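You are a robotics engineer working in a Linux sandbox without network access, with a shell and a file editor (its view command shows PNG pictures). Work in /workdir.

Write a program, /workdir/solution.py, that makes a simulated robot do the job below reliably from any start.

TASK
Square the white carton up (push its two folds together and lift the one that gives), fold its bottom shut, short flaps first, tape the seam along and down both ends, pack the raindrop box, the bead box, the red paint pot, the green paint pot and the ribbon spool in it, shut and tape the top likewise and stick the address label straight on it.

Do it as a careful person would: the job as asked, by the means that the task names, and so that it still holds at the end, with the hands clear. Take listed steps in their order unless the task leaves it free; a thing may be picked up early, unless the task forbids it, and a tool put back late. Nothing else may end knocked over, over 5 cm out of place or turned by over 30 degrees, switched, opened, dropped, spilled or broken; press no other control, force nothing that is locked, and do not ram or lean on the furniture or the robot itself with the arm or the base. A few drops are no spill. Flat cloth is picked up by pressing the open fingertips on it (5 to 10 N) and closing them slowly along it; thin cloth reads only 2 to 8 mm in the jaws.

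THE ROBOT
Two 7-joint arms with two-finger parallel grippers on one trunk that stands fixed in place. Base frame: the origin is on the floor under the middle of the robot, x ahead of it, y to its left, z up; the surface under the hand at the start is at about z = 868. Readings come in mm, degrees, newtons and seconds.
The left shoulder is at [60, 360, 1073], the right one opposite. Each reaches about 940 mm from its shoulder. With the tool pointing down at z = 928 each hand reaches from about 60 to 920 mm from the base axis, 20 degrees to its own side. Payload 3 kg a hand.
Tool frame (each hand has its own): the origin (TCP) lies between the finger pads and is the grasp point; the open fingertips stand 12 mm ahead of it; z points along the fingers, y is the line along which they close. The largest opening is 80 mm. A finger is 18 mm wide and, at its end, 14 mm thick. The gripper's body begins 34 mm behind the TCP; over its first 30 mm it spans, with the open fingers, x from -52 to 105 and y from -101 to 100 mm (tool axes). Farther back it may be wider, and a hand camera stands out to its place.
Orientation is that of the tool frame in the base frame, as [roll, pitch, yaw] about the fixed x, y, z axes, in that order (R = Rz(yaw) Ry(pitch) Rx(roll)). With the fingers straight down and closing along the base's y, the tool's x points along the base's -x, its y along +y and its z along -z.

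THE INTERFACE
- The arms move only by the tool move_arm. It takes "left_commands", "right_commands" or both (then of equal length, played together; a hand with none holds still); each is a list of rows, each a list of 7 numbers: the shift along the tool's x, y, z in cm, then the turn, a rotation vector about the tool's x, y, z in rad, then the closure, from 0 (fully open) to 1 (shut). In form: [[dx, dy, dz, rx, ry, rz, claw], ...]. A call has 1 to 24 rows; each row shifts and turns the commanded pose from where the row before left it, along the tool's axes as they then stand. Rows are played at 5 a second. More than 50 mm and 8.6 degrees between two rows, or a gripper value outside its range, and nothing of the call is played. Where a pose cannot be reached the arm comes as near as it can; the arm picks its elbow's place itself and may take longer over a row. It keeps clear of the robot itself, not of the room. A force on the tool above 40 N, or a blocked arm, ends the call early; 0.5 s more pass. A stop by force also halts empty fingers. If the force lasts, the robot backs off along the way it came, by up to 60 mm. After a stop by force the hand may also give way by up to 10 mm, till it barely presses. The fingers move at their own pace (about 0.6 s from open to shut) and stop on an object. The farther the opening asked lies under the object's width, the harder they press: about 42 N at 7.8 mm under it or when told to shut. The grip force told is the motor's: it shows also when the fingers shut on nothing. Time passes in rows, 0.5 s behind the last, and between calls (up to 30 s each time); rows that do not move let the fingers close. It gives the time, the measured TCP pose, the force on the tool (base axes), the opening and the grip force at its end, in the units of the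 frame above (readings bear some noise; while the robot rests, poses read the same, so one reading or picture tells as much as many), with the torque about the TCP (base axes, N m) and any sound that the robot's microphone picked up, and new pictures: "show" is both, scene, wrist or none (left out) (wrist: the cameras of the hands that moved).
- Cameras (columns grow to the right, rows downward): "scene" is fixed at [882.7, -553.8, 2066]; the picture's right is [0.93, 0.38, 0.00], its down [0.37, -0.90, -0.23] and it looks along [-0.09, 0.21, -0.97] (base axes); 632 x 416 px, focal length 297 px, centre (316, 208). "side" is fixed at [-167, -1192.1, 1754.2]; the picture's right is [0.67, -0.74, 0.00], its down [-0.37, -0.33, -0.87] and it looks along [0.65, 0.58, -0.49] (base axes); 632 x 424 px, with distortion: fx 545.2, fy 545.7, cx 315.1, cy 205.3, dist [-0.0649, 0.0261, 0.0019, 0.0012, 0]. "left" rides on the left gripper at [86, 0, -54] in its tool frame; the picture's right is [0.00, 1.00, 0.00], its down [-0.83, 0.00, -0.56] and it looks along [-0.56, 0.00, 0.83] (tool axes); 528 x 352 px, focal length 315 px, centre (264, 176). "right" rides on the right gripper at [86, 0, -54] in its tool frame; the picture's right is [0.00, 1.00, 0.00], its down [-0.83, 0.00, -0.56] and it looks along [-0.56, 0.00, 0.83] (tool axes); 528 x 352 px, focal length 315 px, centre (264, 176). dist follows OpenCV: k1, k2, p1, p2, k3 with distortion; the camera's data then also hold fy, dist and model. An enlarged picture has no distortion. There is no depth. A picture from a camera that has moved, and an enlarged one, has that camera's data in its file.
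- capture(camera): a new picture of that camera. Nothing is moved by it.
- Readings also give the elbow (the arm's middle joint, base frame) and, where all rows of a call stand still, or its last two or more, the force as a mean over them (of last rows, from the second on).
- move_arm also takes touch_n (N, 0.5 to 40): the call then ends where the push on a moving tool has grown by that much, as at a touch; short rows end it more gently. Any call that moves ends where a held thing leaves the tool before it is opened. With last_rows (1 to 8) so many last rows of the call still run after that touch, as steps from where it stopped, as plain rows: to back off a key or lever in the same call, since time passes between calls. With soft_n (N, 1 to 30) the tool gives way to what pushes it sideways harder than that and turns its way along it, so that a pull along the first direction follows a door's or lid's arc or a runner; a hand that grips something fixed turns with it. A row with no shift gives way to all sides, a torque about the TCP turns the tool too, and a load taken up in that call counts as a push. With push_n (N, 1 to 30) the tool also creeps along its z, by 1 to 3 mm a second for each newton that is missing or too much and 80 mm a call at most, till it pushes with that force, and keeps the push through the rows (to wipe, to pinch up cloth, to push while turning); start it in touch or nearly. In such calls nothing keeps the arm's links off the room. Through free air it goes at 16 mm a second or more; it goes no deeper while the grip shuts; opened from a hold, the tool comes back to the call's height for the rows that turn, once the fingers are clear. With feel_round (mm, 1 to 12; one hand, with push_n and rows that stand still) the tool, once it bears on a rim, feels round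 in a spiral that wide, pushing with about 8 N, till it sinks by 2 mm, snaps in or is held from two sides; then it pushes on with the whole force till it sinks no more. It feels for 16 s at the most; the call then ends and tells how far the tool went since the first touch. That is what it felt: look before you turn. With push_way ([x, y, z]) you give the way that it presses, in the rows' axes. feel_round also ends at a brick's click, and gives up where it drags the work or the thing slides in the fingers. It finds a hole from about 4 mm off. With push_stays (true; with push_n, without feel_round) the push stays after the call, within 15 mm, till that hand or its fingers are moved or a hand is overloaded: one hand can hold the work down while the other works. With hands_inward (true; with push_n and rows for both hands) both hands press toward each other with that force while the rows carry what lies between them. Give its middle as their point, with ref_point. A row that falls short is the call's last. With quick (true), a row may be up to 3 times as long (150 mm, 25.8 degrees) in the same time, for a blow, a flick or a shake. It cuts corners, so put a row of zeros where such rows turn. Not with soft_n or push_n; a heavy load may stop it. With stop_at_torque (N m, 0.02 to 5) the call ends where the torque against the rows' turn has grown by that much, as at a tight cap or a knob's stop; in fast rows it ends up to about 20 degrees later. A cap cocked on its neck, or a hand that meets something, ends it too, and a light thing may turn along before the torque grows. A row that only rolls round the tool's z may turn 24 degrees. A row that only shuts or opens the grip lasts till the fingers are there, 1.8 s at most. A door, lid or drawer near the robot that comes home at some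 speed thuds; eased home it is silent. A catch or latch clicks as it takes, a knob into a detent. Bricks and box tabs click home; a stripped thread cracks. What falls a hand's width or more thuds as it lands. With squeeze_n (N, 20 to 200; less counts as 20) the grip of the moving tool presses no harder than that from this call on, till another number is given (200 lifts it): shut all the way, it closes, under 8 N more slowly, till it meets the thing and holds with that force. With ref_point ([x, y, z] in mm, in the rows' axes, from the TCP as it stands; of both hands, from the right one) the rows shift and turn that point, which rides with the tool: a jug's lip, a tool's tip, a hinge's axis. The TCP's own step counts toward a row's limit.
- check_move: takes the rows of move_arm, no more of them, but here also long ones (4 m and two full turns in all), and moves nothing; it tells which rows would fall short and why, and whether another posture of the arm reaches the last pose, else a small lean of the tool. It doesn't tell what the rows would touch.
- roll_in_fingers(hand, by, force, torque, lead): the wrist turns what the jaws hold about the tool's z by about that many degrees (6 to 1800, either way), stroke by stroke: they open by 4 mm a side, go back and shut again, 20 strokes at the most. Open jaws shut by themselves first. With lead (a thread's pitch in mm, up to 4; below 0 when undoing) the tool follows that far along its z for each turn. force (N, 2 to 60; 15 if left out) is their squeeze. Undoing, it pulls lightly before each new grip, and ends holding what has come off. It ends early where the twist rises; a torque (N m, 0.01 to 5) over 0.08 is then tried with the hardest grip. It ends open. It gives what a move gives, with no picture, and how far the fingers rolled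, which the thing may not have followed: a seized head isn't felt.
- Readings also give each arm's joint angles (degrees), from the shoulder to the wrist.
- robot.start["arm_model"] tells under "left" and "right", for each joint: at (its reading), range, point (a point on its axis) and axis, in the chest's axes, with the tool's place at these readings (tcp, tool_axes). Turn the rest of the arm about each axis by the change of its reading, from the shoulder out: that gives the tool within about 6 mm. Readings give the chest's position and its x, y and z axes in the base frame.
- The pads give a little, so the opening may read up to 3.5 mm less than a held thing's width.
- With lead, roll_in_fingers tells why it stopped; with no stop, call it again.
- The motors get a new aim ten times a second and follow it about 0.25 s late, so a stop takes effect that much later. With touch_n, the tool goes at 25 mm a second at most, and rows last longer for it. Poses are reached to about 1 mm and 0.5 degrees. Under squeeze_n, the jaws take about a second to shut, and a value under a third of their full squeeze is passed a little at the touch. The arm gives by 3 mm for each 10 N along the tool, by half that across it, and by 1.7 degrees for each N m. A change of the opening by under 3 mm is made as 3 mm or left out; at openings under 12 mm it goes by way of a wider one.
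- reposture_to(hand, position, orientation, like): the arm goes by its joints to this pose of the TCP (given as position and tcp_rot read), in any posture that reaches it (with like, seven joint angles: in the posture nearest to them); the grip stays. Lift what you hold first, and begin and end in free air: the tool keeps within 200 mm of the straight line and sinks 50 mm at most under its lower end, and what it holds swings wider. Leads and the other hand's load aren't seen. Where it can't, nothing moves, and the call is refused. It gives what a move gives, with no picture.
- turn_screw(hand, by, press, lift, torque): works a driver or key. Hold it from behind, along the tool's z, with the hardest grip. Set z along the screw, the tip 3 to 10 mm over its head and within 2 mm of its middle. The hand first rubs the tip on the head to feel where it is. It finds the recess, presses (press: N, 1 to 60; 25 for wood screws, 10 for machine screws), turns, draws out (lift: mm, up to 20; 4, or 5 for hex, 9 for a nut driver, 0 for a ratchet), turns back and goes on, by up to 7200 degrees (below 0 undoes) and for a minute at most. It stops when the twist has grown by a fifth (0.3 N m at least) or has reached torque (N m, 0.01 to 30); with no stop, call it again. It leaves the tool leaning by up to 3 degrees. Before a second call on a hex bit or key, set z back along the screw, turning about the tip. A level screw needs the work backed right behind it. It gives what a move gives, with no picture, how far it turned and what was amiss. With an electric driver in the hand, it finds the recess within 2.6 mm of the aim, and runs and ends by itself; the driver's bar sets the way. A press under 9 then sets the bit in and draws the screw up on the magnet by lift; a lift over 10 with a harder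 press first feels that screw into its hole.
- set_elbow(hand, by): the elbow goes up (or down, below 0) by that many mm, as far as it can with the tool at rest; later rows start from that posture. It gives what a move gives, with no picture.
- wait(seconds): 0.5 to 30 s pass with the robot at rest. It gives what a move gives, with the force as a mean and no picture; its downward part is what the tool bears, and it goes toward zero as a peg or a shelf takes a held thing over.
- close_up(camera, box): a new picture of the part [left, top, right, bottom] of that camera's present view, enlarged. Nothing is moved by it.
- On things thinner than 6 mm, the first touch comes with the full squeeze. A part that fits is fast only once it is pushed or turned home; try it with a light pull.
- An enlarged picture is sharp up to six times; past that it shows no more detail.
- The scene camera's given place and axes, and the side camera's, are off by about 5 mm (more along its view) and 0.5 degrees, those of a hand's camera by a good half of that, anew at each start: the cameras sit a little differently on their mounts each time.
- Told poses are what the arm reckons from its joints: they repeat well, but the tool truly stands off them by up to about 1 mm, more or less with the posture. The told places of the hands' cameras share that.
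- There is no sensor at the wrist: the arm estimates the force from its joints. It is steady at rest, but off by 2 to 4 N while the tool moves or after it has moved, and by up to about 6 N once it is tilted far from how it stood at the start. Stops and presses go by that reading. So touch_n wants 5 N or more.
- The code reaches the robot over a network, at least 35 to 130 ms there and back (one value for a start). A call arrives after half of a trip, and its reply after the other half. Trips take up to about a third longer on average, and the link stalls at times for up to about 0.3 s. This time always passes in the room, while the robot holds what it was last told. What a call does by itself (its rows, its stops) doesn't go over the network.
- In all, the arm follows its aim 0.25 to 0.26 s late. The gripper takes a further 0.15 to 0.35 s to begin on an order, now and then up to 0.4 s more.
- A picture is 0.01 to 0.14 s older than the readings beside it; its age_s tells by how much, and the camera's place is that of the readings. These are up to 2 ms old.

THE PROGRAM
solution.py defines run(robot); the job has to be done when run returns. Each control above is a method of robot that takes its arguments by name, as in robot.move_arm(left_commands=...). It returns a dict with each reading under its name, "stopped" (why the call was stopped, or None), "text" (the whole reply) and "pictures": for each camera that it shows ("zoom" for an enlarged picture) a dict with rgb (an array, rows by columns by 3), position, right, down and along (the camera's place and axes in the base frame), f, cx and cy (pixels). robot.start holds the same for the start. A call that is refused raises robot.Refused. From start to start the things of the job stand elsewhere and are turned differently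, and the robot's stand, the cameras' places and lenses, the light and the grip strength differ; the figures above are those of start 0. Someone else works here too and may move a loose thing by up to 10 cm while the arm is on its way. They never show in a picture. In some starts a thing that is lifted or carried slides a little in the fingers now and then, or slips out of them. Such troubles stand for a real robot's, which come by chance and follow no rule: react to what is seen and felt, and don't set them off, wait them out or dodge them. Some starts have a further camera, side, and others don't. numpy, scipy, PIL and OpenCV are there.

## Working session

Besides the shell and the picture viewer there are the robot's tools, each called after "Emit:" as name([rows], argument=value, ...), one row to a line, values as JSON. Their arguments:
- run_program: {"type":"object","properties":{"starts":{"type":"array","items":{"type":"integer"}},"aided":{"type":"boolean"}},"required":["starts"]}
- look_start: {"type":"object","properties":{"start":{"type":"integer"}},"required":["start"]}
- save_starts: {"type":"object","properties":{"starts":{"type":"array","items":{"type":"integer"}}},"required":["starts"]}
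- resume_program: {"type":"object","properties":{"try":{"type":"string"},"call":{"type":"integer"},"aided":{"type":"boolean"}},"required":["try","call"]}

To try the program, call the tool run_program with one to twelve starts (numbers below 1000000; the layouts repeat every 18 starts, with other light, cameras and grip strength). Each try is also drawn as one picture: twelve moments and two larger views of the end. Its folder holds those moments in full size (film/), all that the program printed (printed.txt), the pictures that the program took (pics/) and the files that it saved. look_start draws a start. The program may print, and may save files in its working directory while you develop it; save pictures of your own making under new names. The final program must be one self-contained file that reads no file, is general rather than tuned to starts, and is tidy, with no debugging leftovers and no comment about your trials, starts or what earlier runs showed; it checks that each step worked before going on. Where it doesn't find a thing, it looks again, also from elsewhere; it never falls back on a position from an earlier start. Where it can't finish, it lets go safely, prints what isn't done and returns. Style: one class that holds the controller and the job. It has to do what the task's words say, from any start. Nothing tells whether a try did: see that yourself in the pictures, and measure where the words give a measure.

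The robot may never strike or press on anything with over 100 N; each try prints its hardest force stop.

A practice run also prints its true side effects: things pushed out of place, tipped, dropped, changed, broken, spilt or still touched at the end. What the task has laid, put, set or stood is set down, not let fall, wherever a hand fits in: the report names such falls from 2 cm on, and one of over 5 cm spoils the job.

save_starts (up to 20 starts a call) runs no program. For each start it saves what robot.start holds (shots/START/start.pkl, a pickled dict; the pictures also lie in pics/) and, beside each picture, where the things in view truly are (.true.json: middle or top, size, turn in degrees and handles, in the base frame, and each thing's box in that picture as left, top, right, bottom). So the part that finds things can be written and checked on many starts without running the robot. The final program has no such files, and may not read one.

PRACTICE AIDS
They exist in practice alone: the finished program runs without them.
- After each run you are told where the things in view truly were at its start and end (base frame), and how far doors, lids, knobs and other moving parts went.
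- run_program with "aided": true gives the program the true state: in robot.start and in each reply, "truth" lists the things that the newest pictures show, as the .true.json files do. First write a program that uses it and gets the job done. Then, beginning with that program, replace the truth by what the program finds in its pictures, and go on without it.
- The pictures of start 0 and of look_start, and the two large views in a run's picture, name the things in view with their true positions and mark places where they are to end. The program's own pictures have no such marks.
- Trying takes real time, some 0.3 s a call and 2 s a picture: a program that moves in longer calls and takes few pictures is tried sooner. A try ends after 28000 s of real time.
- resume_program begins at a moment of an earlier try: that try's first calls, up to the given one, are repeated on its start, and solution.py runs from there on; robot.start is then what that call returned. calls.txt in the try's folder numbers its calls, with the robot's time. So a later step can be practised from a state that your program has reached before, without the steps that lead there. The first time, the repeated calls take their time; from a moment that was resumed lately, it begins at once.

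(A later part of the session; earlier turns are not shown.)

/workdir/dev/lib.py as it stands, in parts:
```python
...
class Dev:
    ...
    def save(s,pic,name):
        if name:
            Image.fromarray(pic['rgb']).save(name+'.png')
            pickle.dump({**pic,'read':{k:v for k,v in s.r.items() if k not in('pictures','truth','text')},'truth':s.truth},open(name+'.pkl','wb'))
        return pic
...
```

Emit:
run_program(starts=[1009,1011,1020,2000,2002,2003,2005,2008,2009,2011], aided=true)

```text
start 1009: the program ran to its end; ended at 1528 s after 937 calls; force stops 0; side effects: none; picture: runs/100_start1009/film.png
truly, at the start (base frame, mm): white carton middle [610.0, -237.0, 870.0], turned -89.0 degrees; raindrop box middle [635.0, 225.0, 884.0], turned -89.0 degrees; white carton inside top [571.0, -238.0, 971.0], turned -89.0 degrees; bead box middle [565.0, 88.0, 885.0], turned 86.0 degrees; red paint pot middle [813.0, -142.0, 890.0], turned -177.0 degrees; green paint pot middle [663.0, 37.0, 890.0], turned 67.0 degrees; ribbon spool middle [628.0, -52.0, 881.0], turned -79.0 degrees; address label middle [765.0, 21.0, 943.0], turned -98.0 degrees; label feeder middle [787.0, 18.0, 905.0], turned -98.0 degrees; white carton left bottom flap middle [518.0, -224.0, 877.0], turned to 0.0 degrees (shut 90.0, open 0.0); white carton back bottom flap middle [518.0, -439.0, 881.0], turned to 0.0 degrees (shut 90.0, open 0.0); white carton front bottom flap middle [514.0, -239.0, 870.0], turned to 0.0 degrees (shut 90.0, open 0.0); white carton right bottom flap middle [523.0, -454.0, 873.0], turned to -0.0 degrees (shut 90.0, open 0.0); white carton left wall middle [610.0, -222.0, 877.0], turned to 2.0 degrees (shut 90.0, open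 0.0); white carton back wall middle [615.0, -437.0, 881.0], turned to 178.0 degrees (shut 90.0, open 0.0); open cardboard box middle [717.0, 528.0, 988.0], turned -87.0 degrees
truly, at the end (base frame, mm): white carton middle [536.0, -97.0, 915.0], turned 13.0 degrees; white carton inside top [560.0, -196.0, 876.0], turned 13.0 degrees; bead box middle [546.0, -123.0, 893.0], turned -76.0 degrees; red paint pot middle [585.0, -176.0, 898.0], turned -69.0 degrees; green paint pot middle [534.0, -188.0, 898.0], turned 45.0 degrees; ribbon spool middle [572.0, -234.0, 920.0], turned -125.0 degrees; address label middle [552.0, -146.0, 963.0], turned -76.0 degrees; white carton left top flap middle [498.0, -209.0, 957.0], turned to 89.9 degrees (shut 90.0, open 0.0); white carton back top flap middle [577.0, -244.0, 961.0], turned to 89.7 degrees (shut 90.0, open 0.0); white carton left wall middle [449.0, -223.0, 915.0], turned to 88.2 degrees (shut 90.0, open 0.0); white carton back wall middle [589.0, -294.0, 915.0], turned to 91.8 degrees (shut 90.0, open 0.0); open cardboard box middle [717.0, 528.0, 988.0], turned -87.0 degrees; red tape gun middle [620.0, -622.0, 897.0], turned 14.0 degrees
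truly, parts that move: white carton left bottom flap turns from 90 (shut) to 0 (open) degrees: 0 at the start, -0.3 to 107.3 on the way, 89.8 at the end; white carton back bottom flap turns from 90 (shut) to 0 (open) degrees: 0 at the start, -22.8 to 90.2 on the way, 90 at the end; white carton front bottom flap turns from 90 (shut) to 0 (open) degrees: 0 at the start, -21.5 to 90.2 on the way, 90 at the end; white carton right bottom flap turns from 90 (shut) to 0 (open) degrees: -0 at the start, -0.8 to 106.8 on the way, 89.8 at the end; white carton left wall turns from 90 (shut) to 0 (open) degrees: 2 at the start, 2 to 103.2 on the way, 88.2 at the end; white carton back wall turns from 90 (shut) to 0 (open) degrees: 178 at the start, 76.8 to 178 on the way, 91.8 at the end; white carton left top flap turns from 90 (shut) to 0 (open) degrees: 0 at the start, -0.7 to 103.2 on the way, 89.9 at the end; white carton front top flap turns from 90 (shut) to 0 (open) degrees: 0 at the start, -17.8 to 90.2 on the way, 90.1 at the end

start 1011: the program ran to its end; ended at 1440 s after 896 calls; force stops 0; side effects: none; picture: runs/100_start1011/film.png
truly, at the start (base frame, mm): white carton middle [610.0, -245.0, 870.0], turned -93.0 degrees; raindrop box middle [646.0, -61.0, 884.0], turned -24.0 degrees; white carton inside top [571.0, -243.0, 971.0], turned -93.0 degrees; bead box middle [727.0, 41.0, 885.0], turned -145.0 degrees; red paint pot middle [523.0, -15.0, 890.0], turned -58.0 degrees; green paint pot middle [520.0, 229.0, 890.0], turned -169.0 degrees; ribbon spool middle [517.0, 145.0, 881.0], turned -143.0 degrees; address label middle [816.0, -88.0, 943.0], turned -86.0 degrees; white carton back wall middle [600.0, -445.0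, 881.0], turned to 178.0 degrees (shut 90.0, open 0.0); white carton left wall middle [611.0, -230.0, 877.0], turned to 2.0 degrees (shut 90.0, open 0.0); white carton back bottom flap middle [504.0, -440.0, 881.0], turned to 0.0 degrees (shut 90.0, open 0.0); white carton left bottom flap middle [519.0, -225.0, 877.0], turned to 0.0 degrees (shut 90.0, open 0.0); white carton right wall middle [599.0, -460.0, 873.0], turned to 2.0 degrees (shut 90.0, open 0.0); white carton front bottom flap middle [514.0, -240.0, 870.0], turned to 0.0 degrees (shut 90.0, open 0.0); white carton right bottom flap middle [507.0, -455.0, 873.0], turned to -0.0 degrees (shut 90.0, open 0.0); white carton back top flap middle [696.0, -449.0, 881.0], turned to 0.0 degrees (shut 90.0, open 0.0)
truly, at the end (base frame, mm): white carton middle [500.0, -176.0, 915.0], turned 14.0 degrees; raindrop box middle [544.0, -326.0, 891.0], turned 14.0 degrees; white carton inside top [524.0, -275.0, 876.0], turned 14.0 degrees; bead box middle [513.0, -200.0, 893.0], turned 104.0 degrees; red paint pot middle [552.0, -257.0, 898.0], turned 109.0 degrees; green paint pot middle [502.0, -266.0, 898.0], turned -110.0 degrees; ribbon spool middle [540.0, -311.0, 920.0], turned 142.0 degrees; address label middle [511.0, -223.0, 963.0], turned -77.0 degrees; white carton left top flap middle [462.0, -288.0, 957.0], turned to 89.8 degrees (shut 90.0, open 0.0); white carton back top flap middle [542.0, -323.0, 961.0], turned to 89.7 degrees (shut 90.0, open 0.0); white carton left wall middle [414.0, -302.0, 915.0], turned to 88.3 degrees (shut 90.0, open 0.0); white carton back wall middle [554.0, -372.0, 915.0], turned to 91.7 degrees (shut 90.0, open 0.0); white carton front top flap middle [512.0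, -225.0, 961.0], turned to 90.0 degrees (shut 90.0, open 0.0); white carton right top flap middle [592.0, -260.0, 957.0], turned to 89.8 degrees (shut 90.0, open 0.0); white carton left bottom flap middle [462.0, -288.0, 873.0], turned to 89.8 degrees (shut 90.0, open 0.0); white carton back bottom flap middle [542.0, -323.0, 870.0], turned to 90.0 degrees (shut 90.0, open 0.0)
truly, parts that move: white carton back wall turns from 90 (shut) to 0 (open) degrees: 178 at the start, 76.1 to 178 on the way, 91.7 at the end; white carton left wall turns from 90 (shut) to 0 (open) degrees: 2 at the start, 2 to 103.9 on the way, 88.3 at the end; white carton back bottom flap turns from 90 (shut) to 0 (open) degrees: 0 at the start, -23.8 to 90.2 on the way, 90 at the end; white carton left bottom flap turns from 90 (shut) to 0 (open) degrees: 0 at the start, 0 to 106.2 on the way, 89.8 at the end; white carton right wall turns from 90 (shut) to 0 (open) degrees: 2 at the start, 2 to 103.9 on the way, 88.3 at the end; white carton front bottom flap turns from 90 (shut) to 0 (open) degrees: 0 at the start, -22.7 to 90.2 on the way, 90 at the end; white carton right bottom flap turns from 90 (shut) to 0 (open) degrees: -0 at the start, -0.8 to 106 on the way, 89.8 at the end; white carton back top flap turns from 90 (shut) to 0 (open) degrees: 0 at the start, -17.5 to 90.2 on the way, 89.7 at the end

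start 1020: the program ran to its end; ended at 1486 s after 920 calls; force stops 0; side effects: none; picture: runs/100_start1020/film.png
truly, at the start (base frame, mm): white carton middle [722.0, -260.0, 870.0], turned -100.0 degrees; raindrop box middle [717.0, 5.0, 884.0], turned 70.0 degrees; white carton inside top [683.0, -253.0, 971.0], turned -100.0 degrees; bead box middle [696.0, 186.0, 885.0], turned -41.0 degrees; red paint pot middle [579.0, -47.0, 890.0], turned -54.0 degrees; green paint pot middle [734.0, -83.0, 890.0], turned 150.0 degrees; ribbon spool middle [729.0, 99.0, 881.0], turned 3.0 degrees; address label middle [870.0, 48.0, 943.0], turned -79.0 degrees; white carton back bottom flap middle [593.0, -440.0, 881.0], turned to 0.0 degrees (shut 90.0, open 0.0); white carton front bottom flap middle [627.0, -243.0, 870.0], turned to 0.0 degrees (shut 90.0, open 0.0); white carton left bottom flap middle [633.0, -229.0, 877.0], turned to 0.0 degrees (shut 90.0, open 0.0); white carton right bottom flap middle [595.0, -456.0, 873.0], turned to -0.0 degrees (shut 90.0, open 0.0); white carton back wall middle [688.0, -457.0, 881.0], turned to 178.0 degrees (shut 90.0, open 0.0); white carton left wall middle [725.0, -245.0, 877.0], turned to 2.0 degrees (shut 90.0, open 0.0); white carton right wall middle [686.0, -472.0, 873.0], turned to 2.0 degrees (shut 90.0, open 0.0); label feeder middle [892.0, 52.0, 905.0], turned -79.0 degrees
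truly, at the end (base frame, mm): white carton middle [612.0, -69.0, 915.0], turned 8.0 degrees; raindrop box middle [636.0, -224.0, 891.0], turned -172.0 degrees; white carton inside top [627.0, -170.0, 876.0], turned 8.0 degrees; bead box middle [618.0, -95.0, 893.0], turned -82.0 degrees; red paint pot middle [652.0, -153.0, 898.0], turned 49.0 degrees; green paint pot middle [601.0, -160.0, 898.0], turned -37.0 degrees; ribbon spool middle [634.0, -209.0, 920.0], turned -31.0 degrees; address label middle [619.0, -121.0, 963.0], turned -83.0 degrees; white carton left top flap middle [562.0, -179.0, 957.0], turned to 89.9 degrees (shut 90.0, open 0.0)
truly, parts that move: white carton back bottom flap turns from 90 (shut) to 0 (open) degrees: 0 at the start, -23.8 to 90.2 on the way, 90 at the end; white carton front bottom flap turns from 90 (shut) to 0 (open) degrees: 0 at the start, -24.3 to 90.2 on the way, 90 at the end; white carton left bottom flap turns from 90 (shut) to 0 (open) degrees: 0 at the start, 0 to 106.5 on the way, 89.8 at the end; white carton right bottom flap turns from 90 (shut) to 0 (open) degrees: -0 at the start, -0 to 107.7 on the way, 89.8 at the end; white carton back wall turns from 90 (shut) to 0 (open) degrees: 178 at the start, 75.2 to 178 on the way, 90.4 at the end; white carton left wall turns from 90 (shut) to 0 (open) degrees: 2 at the start, 2 to 104.8 on the way, 89.6 at the end; white carton right wall turns from 90 (shut) to 0 (open) degrees: 2 at the start, 2 to 104.8 on the way, 89.6 at the end; third bench drawer slides from 0 (shut) to 360 (open) mm: 0 at the start, 0 to 0 on the way, 0 at the end

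start 2000: the program ran to its end; ended at 1554 s after 946 calls; force stops 0; side effects: none; picture: runs/100_start2000/film.png
truly, at the start (base frame, mm): white carton middle [663.0, -235.0, 870.0], turned -99.0 degrees; raindrop box middle [642.0, -40.0, 884.0], turned 88.0 degrees; white carton inside top [624.0, -229.0, 971.0], turned -99.0 degrees; bead box middle [606.0, 193.0, 885.0], turned 162.0 degrees; red paint pot middle [527.0, -31.0, 890.0], turned -79.0 degrees; green paint pot middle [500.0, 74.0, 890.0], turned 126.0 degrees; ribbon spool middle [609.0, 54.0, 881.0], turned 167.0 degrees; address label middle [763.0, 29.0, 943.0], turned -57.0 degrees; white carton back bottom flap middle [536.0, -417.0, 881.0], turned to 0.0 degrees (shut 90.0, open 0.0); white carton right bottom flap middle [537.0, -432.0, 873.0], turned to -0.0 degrees (shut 90.0, open 0.0); white carton back wall middle [631.0, -432.0, 881.0], turned to 178.0 degrees (shut 90.0, open 0.0); white carton right wall middle [628.0, -447.0, 873.0], turned to 2.0 degrees (shut 90.0, open 0.0); white carton front bottom flap middle [568.0, -219.0, 870.0], turned to 0.0 degrees (shut 90.0, open 0.0); white carton left bottom flap middle [574.0, -205.0, 877.0], turned to 0.0 degrees (shut 90.0, open 0.0); label feeder middle [782.0, 42.0, 905.0], turned -57.0 degrees; white carton left wall middle [666.0, -220.0, 877.0], turned to 2.0 degrees (shut 90.0, open 0.0)
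truly, at the end (base frame, mm): white carton middle [514.0, -159.0, 915.0], turned 13.0 degrees; raindrop box middle [550.0, -312.0, 891.0], turned 14.0 degrees; white carton inside top [537.0, -258.0, 876.0], turned 13.0 degrees; bead box middle [519.0, -183.0, 893.0], turned -77.0 degrees; red paint pot middle [559.0, -241.0, 898.0], turned -14.0 degrees; green paint pot middle [509.0, -250.0, 898.0], turned -85.0 degrees; ribbon spool middle [547.0, -297.0, 920.0], turned 101.0 degrees; address label middle [526.0, -206.0, 963.0], turned -77.0 degrees; white carton left top flap middle [473.0, -273.0, 957.0], turned to 89.8 degrees (shut 90.0, open 0.0); white carton back top flap middle [550.0, -308.0, 961.0], turned to 89.7 degrees (shut 90.0, open 0.0); white carton left wall middle [424.0, -284.0, 915.0], turned to 89.6 degrees (shut 90.0, open 0.0); white carton back wall middle [561.0, -357.0, 915.0], turned to 90.4 degrees (shut 90.0, open 0.0); white carton front top flap middle [526.0, -209.0, 961.0], turned to 90.0 degrees (shut 90.0, open 0.0); white carton left bottom flap middle [473.0, -273.0, 873.0], turned to 89.8 degrees (shut 90.0, open 0.0); white carton right top flap middle [602.0, -244.0, 957.0], turned to 89.8 degrees (shut 90.0, open 0.0); open cardboard box middle [717.0, 528.0, 988.0], turned -87.0 degrees
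truly, parts that move: white carton back bottom flap turns from 90 (shut) to 0 (open) degrees: 0 at the start, -22.2 to 90.3 on the way, 90 at the end; white carton right bottom flap turns from 90 (shut) to 0 (open) degrees: -0 at the start, -0.3 to 108.3 on the way, 89.8 at the end; white carton back wall turns from 90 (shut) to 0 (open) degrees: 178 at the start, 76.2 to 178 on the way, 90.4 at the end; white carton right wall turns from 90 (shut) to 0 (open) degrees: 2 at the start, 2 to 103.8 on the way, 89.6 at the end; white carton front bottom flap turns from 90 (shut) to 0 (open) degrees: 0 at the start, -22.7 to 90.2 on the way, 90 at the end; white carton left bottom flap turns from 90 (shut) to 0 (open) degrees: 0 at the start, -0.3 to 106.6 on the way, 89.8 at the end; white carton left wall turns from 90 (shut) to 0 (open) degrees: 2 at the start, 2 to 103.8 on the way, 89.6 at the end; third bench drawer slides from 0 (shut) to 360 (open) mm: 0 at the start, 0 to 0 on the way, 0 at the end

start 2002: the program ran to its end; ended at 1613 s after 998 calls; force stops 0; side effects: none; picture: runs/100_start2002/film.png
truly, at the start (base frame, mm): white carton middle [543.0, -219.0, 870.0], turned -70.0 degrees; raindrop box middle [488.0, 1.0, 884.0], turned 112.0 degrees; white carton inside top [506.0, -233.0, 971.0], turned -70.0 degrees; bead box middle [730.0, 78.0, 885.0], turned -44.0 degrees; red paint pot middle [597.0, -11.0, 890.0], turned 131.0 degrees; green paint pot middle [773.0, -174.0, 890.0], turned -84.0 degrees; ribbon spool middle [619.0, 100.0, 881.0], turned -98.0 degrees; address label middle [754.0, -50.0, 943.0], turned -90.0 degrees; white carton left bottom flap middle [452.0, -237.0, 877.0], turned to 0.0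 degrees (shut 90.0, open 0.0); white carton front bottom flap middle [453.0, -253.0, 870.0], turned to 0.0 degrees (shut 90.0, open 0.0); white carton left wall middle [538.0, -205.0, 877.0], turned to 2.0 degrees (shut 90.0, open 0.0); white carton back bottom flap middle [523.0, -440.0, 881.0], turned to 0.0 degrees (shut 90.0, open 0.0); white carton right bottom flap middle [532.0, -453.0, 873.0], turned to -0.0 degrees (shut 90.0, open 0.0); white carton back wall middle [613.0, -407.0, 881.0], turned to 178.0 degrees (shut 90.0, open 0.0); label feeder middle [777.0, -50.0, 905.0], turned -90.0 degrees; white carton left top flap middle [625.0, -173.0, 877.0], turned to 0.0 degrees (shut 90.0, open 0.0)
truly, at the end (base frame, mm): white carton middle [522.0, -154.0, 915.0], turned 11.0 degrees; raindrop box middle [555.0, -303.0, 891.0], turned -169.0 degrees; white carton inside top [542.0, -254.0, 876.0], turned 11.0 degrees; bead box middle [531.0, -181.0, 893.0], turned 101.0 degrees; red paint pot middle [568.0, -236.0, 898.0], turned -121.0 degrees; green paint pot middle [517.0, -245.0, 898.0], turned 132.0 degrees; ribbon spool middle [552.0, -291.0, 920.0], turned -177.0 degrees; address label middle [530.0, -205.0, 963.0], turned -79.0 degrees; white carton left top flap middle [479.0, -265.0, 957.0], turned to 89.8 degrees (shut 90.0, open 0.0); white carton back top flap middle [557.0, -303.0, 961.0], turned to 89.7 degrees (shut 90.0, open 0.0); white carton left wall middle [430.0, -276.0, 915.0], turned to 88.4 degrees (shut 90.0, open 0.0); white carton back wall middle [567.0, -353.0, 915.0], turned to 91.6 degrees (shut 90.0, open 0.0); white carton front top flap middle [532.0, -204.0, 961.0], turned to 90.0 degrees (shut 90.0, open 0.0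); open cardboard box middle [717.0, 478.0, 988.0], turned -87.0 degrees; white carton left bottom flap middle [479.0, -265.0, 873.0], turned to 89.8 degrees (shut 90.0, open 0.0); white carton right top flap middle [609.0, -242.0, 957.0], turned to 89.8 degrees (shut 90.0, open 0.0)
truly, parts that move: white carton left bottom flap turns from 90 (shut) to 0 (open) degrees: 0 at the start, -0.2 to 107.2 on the way, 89.8 at the end; white carton front bottom flap turns from 90 (shut) to 0 (open) degrees: 0 at the start, -22.1 to 90.2 on the way, 90 at the end; white carton left wall turns from 90 (shut) to 0 (open) degrees: 2 at the start, 2 to 103.9 on the way, 88.4 at the end; white carton back bottom flap turns from 90 (shut) to 0 (open) degrees: 0 at the start, -23.4 to 90.2 on the way, 90 at the end; white carton right bottom flap turns from 90 (shut) to 0 (open) degrees: -0 at the start, -1 to 105.6 on the way, 89.8 at the end; white carton back wall turns from 90 (shut) to 0 (open) degrees: 178 at the start, 76.1 to 178 on the way, 91.6 at the end; white carton left top flap turns from 90 (shut) to 0 (open) degrees: 0 at the start, 0 to 103.1 on the way, 89.8 at the end; white carton right wall turns from 90 (shut) to 0 (open) degrees: 2 at the start, 2 to 103.9 on the way, 88.4 at the end

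start 2003: the program ran to its end; ended at 1451 s after 910 calls; force stops 1, the hardest at 41 N; side effects: none; picture: runs/100_start2003/film.png
truly, at the start (base frame, mm): white carton middle [557.0, -238.0, 870.0], turned -89.0 degrees; raindrop box middle [563.0, -57.0, 884.0], turned 42.0 degrees; white carton inside top [518.0, -239.0, 971.0], turned -89.0 degrees; bead box middle [551.0, 173.0, 885.0], turned 36.0 degrees; red paint pot middle [422.0, -64.0, 890.0], turned -17.0 degrees; green paint pot middle [499.0, 43.0, 890.0], turned 160.0 degrees; ribbon spool middle [631.0, 45.0, 881.0], turned 176.0 degrees; address label middle [730.0, 12.0, 943.0], turned -106.0 degrees; white carton left bottom flap middle [465.0, -226.0, 877.0], turned to 0.0 degrees (shut 90.0, open 0.0); white carton front bottom flap middle [461.0, -241.0, 870.0], turned to 0.0 degrees (shut 90.0, open 0.0); white carton left wall middle [557.0, -223.0, 877.0], turned to 2.0 degrees (shut 90.0, open 0.0); white carton back bottom flap middle [466.0, -441.0, 881.0], turned to 0.0 degrees (shut 90.0, open 0.0); white carton left top flap middle [649.0, -221.0, 877.0], turned to 0.0 degrees (shut 90.0, open 0.0); white carton back wall middle [563.0, -438.0, 881.0], turned to 178.0 degrees (shut 90.0, open 0.0); white carton front top flap middle [654.0, -236.0, 870.0], turned to 0.0 degrees (shut 90.0, open 0.0); white carton right bottom flap middle [471.0, -456.0, 873.0], turned to -0.0 degrees (shut 90.0, open 0.0)
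truly, at the end (base frame, mm): white carton middle [513.0, -99.0, 915.0], turned 15.0 degrees; raindrop box middle [558.0, -253.0, 891.0], turned 15.0 degrees; white carton inside top [539.0, -198.0, 876.0], turned 15.0 degrees; bead box middle [524.0, -127.0, 893.0], turned 105.0 degrees; red paint pot middle [565.0, -179.0, 898.0], turned 63.0 degrees; green paint pot middle [514.0, -191.0, 898.0], turned -48.0 degrees; ribbon spool middle [553.0, -234.0, 920.0], turned 100.0 degrees; address label middle [530.0, -147.0, 963.0], turned -75.0 degrees; open cardboard box middle [667.0, 528.0, 988.0], turned -87.0 degrees; white carton left top flap middle [478.0, -213.0, 957.0], turned to 89.9 degrees (shut 90.0, open 0.0); white carton back top flap middle [558.0, -246.0, 961.0], turned to 89.7 degrees (shut 90.0, open 0.0); white carton left wall middle [429.0, -227.0, 915.0], turned to 88.1 degrees (shut 90.0, open 0.0); white carton back wall middle [571.0, -295.0, 915.0], turned to 91.9 degrees (shut 90.0, open 0.0); red tape gun middle [570.0, -631.0, 897.0], turned 15.0 degrees
truly, parts that move: white carton left bottom flap turns from 90 (shut) to 0 (open) degrees: 0 at the start, -1.3 to 106 on the way, 89.8 at the end; white carton front bottom flap turns from 90 (shut) to 0 (open) degrees: 0 at the start, -23.4 to 90.2 on the way, 90 at the end; white carton left wall turns from 90 (shut) to 0 (open) degrees: 2 at the start, 2 to 100.7 on the way, 88.1 at the end; white carton back bottom flap turns from 90 (shut) to 0 (open) degrees: 0 at the start, -21.7 to 90.2 on the way, 90 at the end; white carton left top flap turns from 90 (shut) to 0 (open) degrees: 0 at the start, 0 to 103.2 on the way, 89.9 at the end; white carton back wall turns from 90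 (shut) to 0 (open) degrees: 178 at the start, 79.3 to 178 on the way, 91.9 at the end; white carton front top flap turns from 90 (shut) to 0 (open) degrees: 0 at the start, -17 to 90.2 on the way, 90.1 at the end; white carton right bottom flap turns from 90 (shut) to 0 (open) degrees: -0 at the start, -1.2 to 105.8 on the way, 89.8 at the end

start 2005: the program ran to its end; ended at 1288 s after 801 calls; force stops 0; side effects: none; picture: runs/100_start2005/film.png
truly, at the start (base frame, mm): white carton middle [660.0, -130.0, 870.0], turned -90.0 degrees; raindrop box middle [650.0, 55.0, 884.0], turned -87.0 degrees; white carton inside top [620.0, -130.0, 971.0], turned -90.0 degrees; bead box middle [719.0, 172.0, 885.0], turned 91.0 degrees; red paint pot middle [608.0, 285.0, 890.0], turned 54.0 degrees; green paint pot middle [545.0, 125.0, 890.0], turned -90.0 degrees; ribbon spool middle [645.0, 167.0, 881.0], turned -178.0 degrees; address label middle [808.0, 100.0, 943.0], turned -90.0 degrees; white carton back wall middle [660.0, -330.0, 881.0], turned to 178.0 degrees (shut 90.0, open 0.0); white carton left wall middle [660.0, -115.0, 877.0], turned to 2.0 degrees (shut 90.0, open 0.0); white carton back bottom flap middle [564.0, -330.0, 881.0], turned to 0.0 degrees (shut 90.0, open 0.0); white carton right wall middle [660.0, -345.0, 873.0], turned to 2.0 degrees (shut 90.0, open 0.0); white carton left bottom flap middle [568.0, -115.0, 877.0], turned to 0.0 degrees (shut 90.0, open 0.0); white carton back top flap middle [756.0, -330.0, 881.0], turned to 0.0 degrees (shut 90.0, open 0.0); white carton left top flap middle [752.0, -115.0, 877.0], turned to 0.0 degrees (shut 90.0, open 0.0); white carton front bottom flap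 middle [564.0, -130.0, 870.0], turned to 0.0 degrees (shut 90.0, open 0.0)
truly, at the end (base frame, mm): white carton middle [611.0, -27.0, 915.0], turned 8.0 degrees; raindrop box middle [636.0, -184.0, 891.0], turned -172.0 degrees; white carton inside top [626.0, -127.0, 876.0], turned 8.0 degrees; bead box middle [619.0, -55.0, 893.0], turned -82.0 degrees; red paint pot middle [652.0, -112.0, 898.0], turned 106.0 degrees; green paint pot middle [602.0, -119.0, 898.0], turned 53.0 degrees; ribbon spool middle [634.0, -167.0, 920.0], turned 101.0 degrees; address label middle [616.0, -75.0, 963.0], turned -80.0 degrees
truly, parts that move: white carton back wall turns from 90 (shut) to 0 (open) degrees: 178 at the start, 76.2 to 178 on the way, 90.7 at the end; white carton left wall turns from 90 (shut) to 0 (open) degrees: 2 at the start, 2 to 103.8 on the way, 89.3 at the end; white carton back bottom flap turns from 90 (shut) to 0 (open) degrees: 0 at the start, -22.9 to 90.3 on the way, 90 at the end; white carton right wall turns from 90 (shut) to 0 (open) degrees: 2 at the start, 2 to 103.8 on the way, 89.3 at the end; white carton left bottom flap turns from 90 (shut) to 0 (open) degrees: 0 at the start, 0 to 106.7 on the way, 89.8 at the end; white carton back top flap turns from 90 (shut) to 0 (open) degrees: 0 at the start, -18.3 to 90.3 on the way, 89.7 at the end; white carton left top flap turns from 90 (shut) to 0 (open) degrees: 0 at the start, 0 to 103.2 on the way, 89.9 at the end; white carton front bottom flap turns from 90 (shut) to 0 (open) degrees: 0 at the start, -22.2 to 90.2 on the way, 90 at the end

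start 2008: the program ran to its end; ended at 1668 s after 1066 calls; force stops 0; side effects: none; picture: runs/100_start2008/film.png
truly, at the start (base frame, mm): raindrop box middle [709.0, -88.0, 884.0], turned 175.0 degrees; white carton inside top [608.0, -260.0, 971.0], turned -92.0 degrees; bead box middle [573.0, 106.0, 885.0], turned -63.0 degrees; red paint pot middle [564.0, -9.0, 890.0], turned -129.0 degrees; green paint pot middle [482.0, 127.0, 890.0], turned 12.0 degrees; ribbon spool middle [481.0, -61.0, 881.0], turned 162.0 degrees; address label middle [753.0, 78.0, 943.0], turned -62.0 degrees; white carton back bottom flap middle [544.0, -458.0, 881.0], turned to 0.0 degrees (shut 90.0, open 0.0); white carton left bottom flap middle [556.0, -243.0, 877.0], turned to 0.0 degrees (shut 90.0, open 0.0); white carton front bottom flap middle [552.0, -258.0, 870.0], turned to 0.0 degrees (shut 90.0, open 0.0); white carton right bottom flap middle [547.0, -473.0, 873.0], turned to -0.0 degrees (shut 90.0, open 0.0); white carton back wall middle [640.0, -461.0, 881.0], turned to 178.0 degrees (shut 90.0, open 0.0); white carton left wall middle [649.0, -247.0, 877.0], turned to 2.0 degrees (shut 90.0, open 0.0); open cardboard box middle [717.0, 528.0, 988.0], turned -87.0 degrees; white carton back top flap middle [737.0, -465.0, 881.0], turned to 0.0 degrees (shut 90.0, open 0.0); white carton left top flap middle [741.0, -250.0, 877.0], turned to 0.0 degrees (shut 90.0, open 0.0)
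truly, at the end (base frame, mm): white carton middle [552.0, -85.0, 915.0], turned 14.0 degrees; white carton inside top [577.0, -184.0, 876.0], turned 14.0 degrees; bead box middle [561.0, -112.0, 893.0], turned 104.0 degrees; red paint pot middle [601.0, -167.0, 898.0], turned -19.0 degrees; green paint pot middle [551.0, -179.0, 898.0], turned 109.0 degrees; ribbon spool middle [589.0, -223.0, 920.0], turned -145.0 degrees; address label middle [564.0, -134.0, 963.0], turned -75.0 degrees; white carton left top flap middle [513.0, -200.0, 957.0], turned to 89.8 degrees (shut 90.0, open 0.0); white carton back top flap middle [590.0, -234.0, 961.0], turned to 89.8 degrees (shut 90.0, open 0.0); white carton left wall middle [464.0, -213.0, 915.0], turned to 89.8 degrees (shut 90.0, open 0.0); open cardboard box middle [717.0, 528.0, 988.0], turned -87.0 degrees; white carton back wall middle [602.0, -283.0, 915.0], turned to 90.2 degrees (shut 90.0, open 0.0)
truly, parts that move: white carton back bottom flap turns from 90 (shut) to 0 (open) degrees: 0 at the start, -23.9 to 90.3 on the way, 90 at the end; white carton left bottom flap turns from 90 (shut) to 0 (open) degrees: 0 at the start, 0 to 107.6 on the way, 89.8 at the end; white carton front bottom flap turns from 90 (shut) to 0 (open) degrees: 0 at the start, -24 to 90.3 on the way, 90 at the end; white carton right bottom flap turns from 90 (shut) to 0 (open) degrees: -0 at the start, -0 to 106.5 on the way, 89.8 at the end; white carton back wall turns from 90 (shut) to 0 (open) degrees: 178 at the start, 74.4 to 178 on the way, 90.2 at the end; white carton left wall turns from 90 (shut) to 0 (open) degrees: 2 at the start, 2 to 105.6 on the way, 89.8 at the end; white carton back top flap turns from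 90 (shut) to 0 (open) degrees: 0 at the start, -16.8 to 90.2 on the way, 89.8 at the end; white carton left top flap turns from 90 (shut) to 0 (open) degrees: 0 at the start, 0 to 103.1 on the way, 89.8 at the end

start 2009: the program ran to its end; ended at 1464 s after 950 calls; force stops 0; side effects: none; picture: runs/100_start2009/film.png
truly, at the start (base frame, mm): white carton middle [660.0, -130.0, 870.0], turned -90.0 degrees; raindrop box middle [707.0, 53.0, 884.0], turned -52.0 degrees; white carton inside top [620.0, -130.0, 971.0], turned -90.0 degrees; bead box middle [682.0, 155.0, 885.0], turned -31.0 degrees; red paint pot middle [522.0, 42.0, 890.0], turned -38.0 degrees; green paint pot middle [527.0, 277.0, 890.0], turned 173.0 degrees; ribbon spool middle [711.0, 240.0, 881.0], turned -138.0 degrees; address label middle [808.0, 100.0, 943.0], turned -90.0 degrees; white carton back bottom flap middle [564.0, -330.0, 881.0], turned to 0.0 degrees (shut 90.0, open 0.0); white carton right bottom flap middle [567.0, -345.0, 873.0], turned to -0.0 degrees (shut 90.0, open 0.0); white carton back wall middle [660.0, -330.0, 881.0], turned to 178.0 degrees (shut 90.0, open 0.0); white carton front bottom flap middle [564.0, -130.0, 870.0], turned to 0.0 degrees (shut 90.0, open 0.0); white carton right wall middle [660.0, -345.0, 873.0], turned to 2.0 degrees (shut 90.0, open 0.0); white carton left bottom flap middle [568.0, -115.0, 877.0], turned to 0.0 degrees (shut 90.0, open 0.0); white carton left wall middle [660.0, -115.0, 877.0], turned to 2.0 degrees (shut 90.0, open 0.0); white carton back top flap middle [756.0, -330.0, 881.0], turned to 0.0 degrees (shut 90.0, open 0.0)
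truly, at the end (base frame, mm): white carton middle [595.0, -25.0, 915.0], turned 10.0 degrees; raindrop box middle [624.0, -178.0, 891.0], turned -171.0 degrees; white carton inside top [612.0, -125.0, 876.0], turned 10.0 degrees; bead box middle [604.0, -50.0, 893.0], turned -80.0 degrees; red paint pot middle [639.0, -107.0, 898.0], turned 17.0 degrees; green paint pot middle [588.0, -115.0, 898.0], turned -43.0 degrees; ribbon spool middle [622.0, -162.0, 920.0], turned 151.0 degrees; address label middle [603.0, -74.0, 963.0], turned -80.0 degrees
truly, parts that move: white carton back bottom flap turns from 90 (shut) to 0 (open) degrees: 0 at the start, -22.7 to 90.2 on the way, 90 at the end; white carton right bottom flap turns from 90 (shut) to 0 (open) degrees: -0 at the start, -0 to 107.4 on the way, 89.8 at the end; white carton back wall turns from 90 (shut) to 0 (open) degrees: 178 at the start, 76.4 to 178 on the way, 91.8 at the end; white carton front bottom flap turns from 90 (shut) to 0 (open) degrees: 0 at the start, -21.7 to 90.2 on the way, 90 at the end; white carton right wall turns from 90 (shut) to 0 (open) degrees: 2 at the start, 2 to 103.6 on the way, 88.2 at the end; white carton left bottom flap turns from 90 (shut) to 0 (open) degrees: 0 at the start, -0.1 to 107.7 on the way, 89.8 at the end; white carton left wall turns from 90 (shut) to 0 (open) degrees: 2 at the start, 2 to 103.6 on the way, 88.2 at the end; white carton back top flap turns from 90 (shut) to 0 (open) degrees: 0 at the start, -17.4 to 90.3 on the way, 89.7 at the end

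start 2011: the program ran to its end; ended at 1288 s after 837 calls; force stops 0; side effects: none; picture: runs/100_start2011/film.png
truly, at the start (base frame, mm): white carton middle [660.0, -80.0, 870.0], turned -90.0 degrees; raindrop box middle [681.0, 88.0, 884.0], turned 57.0 degrees; white carton inside top [620.0, -80.0, 971.0], turned -90.0 degrees; bead box middle [653.0, 230.0, 885.0], turned -104.0 degrees; red paint pot middle [560.0, 86.0, 890.0], turned 61.0 degrees; green paint pot middle [641.0, 294.0, 890.0], turned 172.0 degrees; ribbon spool middle [526.0, 324.0, 881.0], turned 68.0 degrees; address label middle [808.0, 150.0, 943.0], turned -90.0 degrees; white carton back bottom flap middle [564.0, -280.0, 881.0], turned to 0.0 degrees (shut 90.0, open 0.0); white carton right bottom flap middle [568.0, -295.0, 873.0], turned to -0.0 degrees (shut 90.0, open 0.0); white carton left bottom flap middle [568.0, -65.0, 877.0], turned to 0.0 degrees (shut 90.0, open 0.0); white carton front bottom flap middle [564.0, -80.0, 870.0], turned to 0.0 degrees (shut 90.0, open 0.0); white carton back wall middle [660.0, -280.0, 881.0], turned to 178.0 degrees (shut 90.0, open 0.0); white carton right wall middle [660.0, -295.0, 873.0], turned to 2.0 degrees (shut 90.0, open 0.0); white carton left wall middle [660.0, -65.0, 877.0], turned to 2.0 degrees (shut 90.0, open 0.0); label feeder middle [831.0, 150.0, 905.0], turned -90.0 degrees
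truly, at the end (base frame, mm): white carton middle [606.0, 23.0, 915.0], turned 12.0 degrees; raindrop box middle [638.0, -132.0, 891.0], turned 12.0 degrees; white carton inside top [627.0, -77.0, 876.0], turned 12.0 degrees; bead box middle [612.0, -5.0, 893.0], turned 102.0 degrees; red paint pot middle [650.0, -59.0, 898.0], turned 117.0 degrees; green paint pot middle [599.0, -70.0, 898.0], turned -41.0 degrees; ribbon spool middle [635.0, -116.0, 920.0], turned -10.0 degrees; address label middle [609.0, -28.0, 963.0], turned -78.0 degrees
truly, parts that move: white carton back bottom flap turns from 90 (shut) to 0 (open) degrees: 0 at the start, -24.3 to 90.2 on the way, 90 at the end; white carton right bottom flap turns from 90 (shut) to 0 (open) degrees: -0 at the start, -0 to 106.4 on the way, 89.8 at the end; white carton left bottom flap turns from 90 (shut) to 0 (open) degrees: 0 at the start, 0 to 107.8 on the way, 89.8 at the end; white carton front bottom flap turns from 90 (shut) to 0 (open) degrees: 0 at the start, -24.1 to 90.2 on the way, 90 at the end; white carton back wall turns from 90 (shut) to 0 (open) degrees: 178 at the start, 74.6 to 178 on the way, 90.5 at the end; white carton right wall turns from 90 (shut) to 0 (open) degrees: 2 at the start, 2 to 105.4 on the way, 89.5 at the end; white carton left wall turns from 90 (shut) to 0 (open) degrees: 2 at the start, 2 to 105.4 on the way, 89.5 at the end; white carton back top flap turns from 90 (shut) to 0 (open) degrees: 0 at the start, -17.5 to 90.2 on the way, 89.8 at the end
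```

```bash
cd /workdir/dev; ./T 100 | cut -c1-170; grep -c 'start_tape' ../runs/100_*/log.txt | tr '\n' ' '; python3 - <<'EOF'
import glob
from PIL import Image,ImageDraw
fs=sorted(glob.glob('/workdir/runs/100_*/a*tapedfar.png')); print(len(fs))
W=Image.new('RGB',(5*252,4*166))
for i,f in enumerate(fs[:20]):
    im=Image.open(f); w,h=im.size; im=im.crop((w*.2,h*.2,w*.8,h*.8)).resize((252,166)); ImageDraw.Draw(im).text((3,3),f.split('/')[-2][9:]+f[-18:-13],fill=(255,0,0)); W.paste(im,(252*(i%5),166*(i//5)))
W.save('/workdir/pics/s.png')
EOF
```

```text
## 100_start1009
erect SEE red paint pot 1 [-11.9 8.6 -0. ] (([801.1, -133.4]), 0.0)
tape2 NOTE setback the tape does not stick
label label 0.2 0 [963.0, 963.0] [1.7 49.4 1.2]
## 100_start1011
shut SEE carton 2 [-7.6 3. -0.3] (([551.2, -232.1]), 12.7)
pack NOTE moved red paint pot [-7. -27. -16.] to [565. 7. 890.] tilt 0 hands [151 621]
pack 797 travel.rise L[572 36 1039] F[0 0 -1] w14 STOP stopped in row 6 (left hand): the held thing left the tool; the commanded pose i 
pack NOTE setback the red paint pot slipped out
pack NOTE not inside red paint pot [179.6 -6.9 22. ] -50.0 0
pack NOTE fallen red paint pot (40, 40, 45, True) tilt 0
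pack NOTE moved green paint pot [45. 39. 0.] to [565. 268. 890.] tilt 0 hands [111 842]
shut2 SEE carton 2 [-0.9 6.5 -0.1] (([529.6, -169.4]), 80.9)
label label -0.9 0 [963.0, 963.0] [-2.5 49.6 1.2]
## 100_start1020
pack NOTE moved raindrop box [-17. 6. -15.] to [788. 200. 884.] tilt 0 hands [228 865]
pack 796 travel.rise L[790 185 1112] F[0 -1 0] w19 heard=thud STOP stopped in row 9 (left hand): the held thing left the tool; the commanded pose i 
pack NOTE setback the raindrop box slipped out
pack NOTE not inside raindrop box [256.3 -154.7 16. ] -1.0 0
pack NOTE fallen raindrop box (50, 80, 32, False) tilt 0
label label -1.2 0 [963.0, 963.0] [-0.3 48.7 1.2]
## 100_start2000
erect NOTE moved red paint pot [2. -17. -15.] to [456. -48. 890.] tilt 0 hands [634 104]
erect 60 travel.rise R[452 -31 993] F[-1 -2 0] w15 STOP stopped in row 3 (right hand): the held thing left the tool; the commanded pose 
erect NOTE fallen red paint pot (40, 40, 45, True) tilt 0
shut2 1053 fold_long_flaps.press L[500 -149 1021] F[2 3 3] w0 SHORT (row 3: the arm would meet the other arm; short by 6.0 mm and 3.0 degrees) 
tape2 NOTE setback the tape parted
label label 0.0 0 [963.0, 963.0] [1.6 52.5 1.2]
## 100_start2002
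erect 28 take.descend L[487 1 912] F[0 -2 0] w66 STOP stopped in row 5 (left hand): the force on the tool changed by as much as was as 
erect SEE red paint pot 1 None None
aside SEE red paint pot 1 [-6.9 3.4 0. ] (([460.1, 156.4]), 0.0)
pack SEE raindrop box 1 [-6.6 -0.7 0.9] (([504.4, 85.3]), 0.9)
tape2 NOTE setback the tape parted
label label -0.4 0 [963.0, 963.0] [-4.3 48.8 1.2]
## 100_start2003
erect SEE red paint pot 1 [-5.8 6.5 -0. ] (([416.2, -57.5]), 0.0)
erect NOTE moved red paint pot [48. -9. 0.] to [470. -73. 890.] tilt 0 hands [655 90]
shut SEE carton 2 [-9.3 -0.1 -0.4] (([538.6, -200.2]), 12.6)
shut SEE carton 2 [-7. -0. 0.] (([537.9, -200.1]), 13.0)
shut2 1078 fold_short_flaps.press R[526 -207 1022] F[0 0 1] w10 STOP stopped in row 4 (right hand): the force on the tool passed its limit at 41 N (t 
shut2 NOTE setback a flap is jammed
label label -0.4 0 [963.0, 963.0] [2.3 50.9 1.2]
## 100_start2005
label label 0.6 0 [963.0, 963.0] [-0.6 54. 1.2]
## 100_start2008
erect SEE ribbon spool 1 [6.8 0.3 -0. ] (([581.8, 208.3]), 0.0)
shut 415 fold_long_flaps.press L[505 -144 1120] F[-2 0 5] w0 SHORT (row 3: the arm would meet the other arm; short by 5.0 mm and 3.0 degrees) 
tape NOTE setback the tape parted
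pack 886 put_in.lowered L[584 -178 1092] F[-2 0 0] w48 STOP stopped in row 1 (left hand): the force on the tool changed by as much as was as 
pack NOTE moved green paint pot [10. 52. 0.] to [492. 179. 890.] tilt 0 hands [94 749]
label label 0.6 0 [963.0, 963.0] [-1.2 49.9 1.2]
## 100_start2009
erect NOTE moved raindrop box [0. 0. -15.] to [653. 52. 884.] tilt 0 hands [100 690]
erect 67 travel.rise L[654 53 984] F[0 1 1] w34 STOP stopped in row 6 (left hand): the held thing left the tool; the commanded pose i 
shut SEE carton 2 [-6. 0.8 0.4] (([621.9, -128.7]), 9.4)
tape SEE carton 2 [-6. -1.9 0.7] (([621.7, -130. ]), 10.7)
tape2 NOTE setback the tape parted
label label 0.0 0 [963.0, 963.0] [-0.9 51.8 1.2]
## 100_start2011
label label 0.3 0 [963.0, 963.0] [-6.1 51.4 1.2]
../runs/100_start1009/log.txt:18 ../runs/100_start1011/log.txt:6 ../runs/100_start1020/log.txt:6 ../runs/100_start2000/log.txt:9 ../runs/100_start2002/log.txt:9 ../runs/100_start2003/log.txt:6 ../runs/100_start2005/log.txt:6 ../runs/100_start2008/log.txt:12 ../runs/100_start2009/log.txt:9 ../runs/100_start2011/log.txt:6 20
```

View /workdir/pics/s.png

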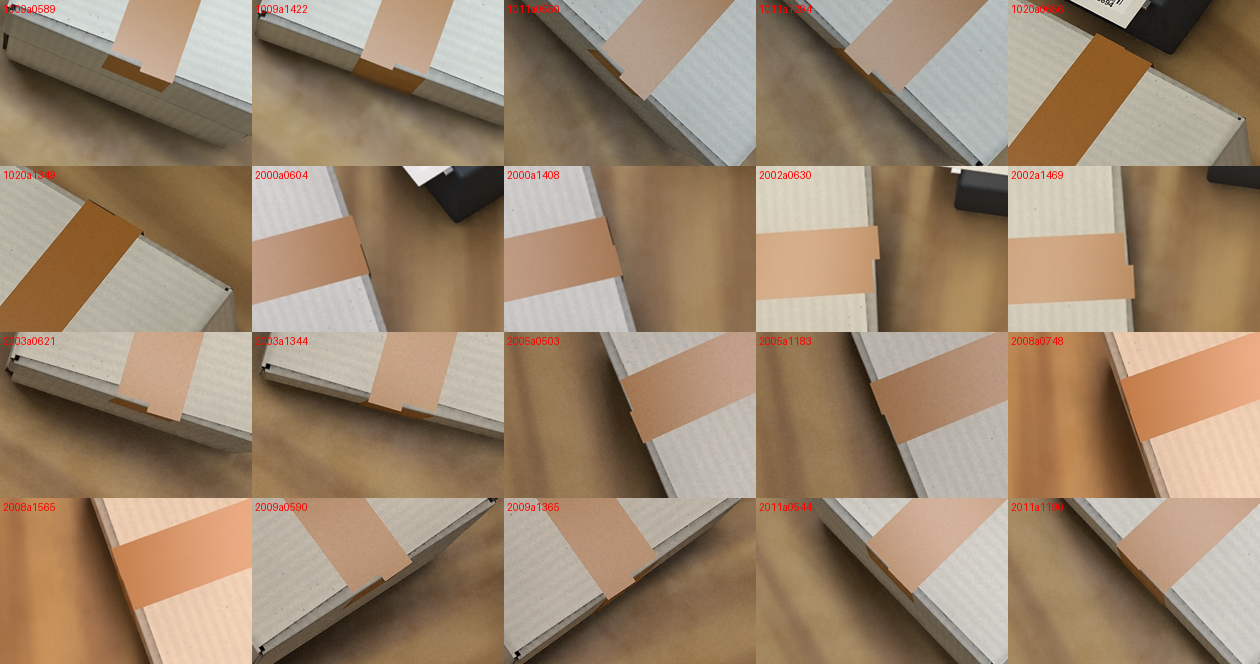

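```bash
cd /workdir/dev; for r in 2000:tape2 2002:tape2 2008:tape 2009:tape2; do echo "## $r"; ./G 100_start${r%:*} ${r#*:} | cut -d'|' -f1 | sed 's/ q\[.*\] e\[[^]]*\]//' | awk '/meet_end/&&!on{on=1} on{print} /heard=snap/{if(on)exit}' | cut -c1-95 | tail -9; done; ./G 100_start2003 shut2 | grep -B14 -A3 'STOP' | cut -c1-175
```

```text
## 2000:tape2
1165 meet_end.feel R[719 -157 1080] F[7 -2 -3] w23 
1167 roll_tape.start_tape R[711 -159 1111] F[6 -1 -5] w24 heard=rip, snap, rip 
1168 roll_tape.start_tape R[704 -161 1138] F[7 -2 -6] w24 heard=rip 
1171 attempt.roll_tape R[683 -165 1161] F[2 -4 -5] w22 
1176 roll_tape.feel R[683 -164 1157] F[4 -5 4] w22 
1176 roll_tape.roll_on_top R[678 -165 1157] F[4 -4 4] w22 
1177 roll_tape.roll_on_top R[661 -168 1156] F[4 -4 5] w22 
1178 roll_tape.roll_on_top R[631 -175 1156] F[4 -3 4] w22 
1180 roll_tape.roll_on_top R[597 -182 1156] F[4 -4 6] w22 heard=snap 
## 2002:tape2
1236 attempt.roll_tape R[678 -200 1160] F[-1 1 -7] w22 
1241 roll_tape.feel R[678 -201 1154] F[1 1 0] w22 heard=rip 
1242 roll_tape.roll_on_top R[674 -201 1154] F[2 2 2] w22 
1243 roll_tape.roll_on_top R[657 -205 1154] F[1 2 2] w22 heard=rip 
1244 roll_tape.roll_on_top R[627 -210 1154] F[3 1 5] w22 heard=rip 
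1246 roll_tape.roll_on_top R[593 -217 1154] F[0 0 1] w22 heard=rip 
1247 roll_tape.roll_on_top R[553 -226 1154] F[0 0 2] w22 heard=rip 
1248 attempt.roll_tape L[477 -237 981] F[1 -1 0] w51 
1251 attempt.roll_tape L[547 -142 981] F[-4 1 4] w0 heard=snap, rip 
## 2008:tape
530 roll_tape.roll_on_top R[604 -175 1252] F[2 2 4] w22 heard=rip 
531 roll_tape.roll_on_top R[565 -186 1252] F[2 1 5] w22 heard=rip 
533 attempt.roll_tape L[491 -199 1079] F[-3 -2 1] w48 
536 attempt.roll_tape L[553 -105 1079] F[-7 -1 6] w0 heard=rip 
542 roll_tape.feel L[555 -104 1076] F[-10 -2 25] w0 
542 roll_tape.roll_on_top R[560 -186 1253] F[2 0 10] w22 
544 roll_tape.roll_on_top R[530 -194 1253] F[2 1 7] w22 
545 roll_tape.roll_on_top R[501 -201 1253] F[1 1 8] w22 
546 roll_tape.roll_on_top R[478 -206 1254] F[1 0 6] w22 heard=snap 
## 2009:tape2
1128 start_tape.meet_end R[786 -98 1079] F[-1 1 -7] w22 
1132 meet_end.feel R[779 -99 1079] F[4 2 -7] w22 heard=rip 
1133 roll_tape.start_tape R[772 -101 1110] F[5 0 -8] w23 heard=snap, rip 
1036 search.look L[395 -19 1272] F[-2 -1 -2] w80 R[394 -382 1274] F[-2 -2 -1] w80 
1039 search.park L[379 480 1230] F[0 0 0] w80 R[379 -480 1232] F[0 -2 1] w80 
SEE carton 2 [3.1 0.3 -0.2] (array([544.2, -199.2]), 11.8)
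SKEW 1.8 [-17. -17. 0. 0.] C[520 -100 915] y12 t90 lb90 fb90 lw88 bb90 ft-15 rb90 bt-15
1042 attempt.fold_short_flaps R[475 -305 1110] F[2 -1 0] w0 
1043 attempt.fold_short_flaps R[428 -226 1082] F[-1 -1 1] w0 
1052 fold_short_flaps.feel R[428 -226 1073] F[0 -1 2] w0 
1053 attempt.fold_short_flaps R[452 -221 1080] F[-1 0 1] w0 
1062 fold_short_flaps.feel R[452 -221 1069] F[-2 0 0] w0 
1064 attempt.fold_short_flaps R[475 -216 1071] F[-2 0 0] w0 
1072 fold_short_flaps.feel R[474 -216 1061] F[-1 -1 -1] w0 
1073 fold_short_flaps.press R[478 -215 1066] F[0 0 0] w0 
1074 fold_short_flaps.press R[498 -211 1050] F[-2 0 -1] w0 
1076 fold_short_flaps.press R[514 -208 1030] F[-1 -3 3] w0 | C[520 -100 916] y12 t90 lb90 fb90 lw88 bb90 ft-15 rb90 bt-15
1078 fold_short_flaps.press R[526 -207 1022] F[0 0 1] w10 STOP stopped in row 4 (right hand): the force on the tool passed its limit at 41 N (t | C[520 -100 915] y12 t90 lb90 
NOTE setback a flap is jammed
1080 fold_shut.withdraw L[379 480 1290] F[0 0 -1] w80 
1082 fold_shut.withdraw R[534 -226 1079] F[-1 0 1] w20 Traceback (most recent call last):
  File "/workdir/dev/./G", line 19, in <module>
    print(l[:200])
    ~~~~~^^^^^^^^^
BrokenPipeError: [Errno 32] Broken pipe
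```

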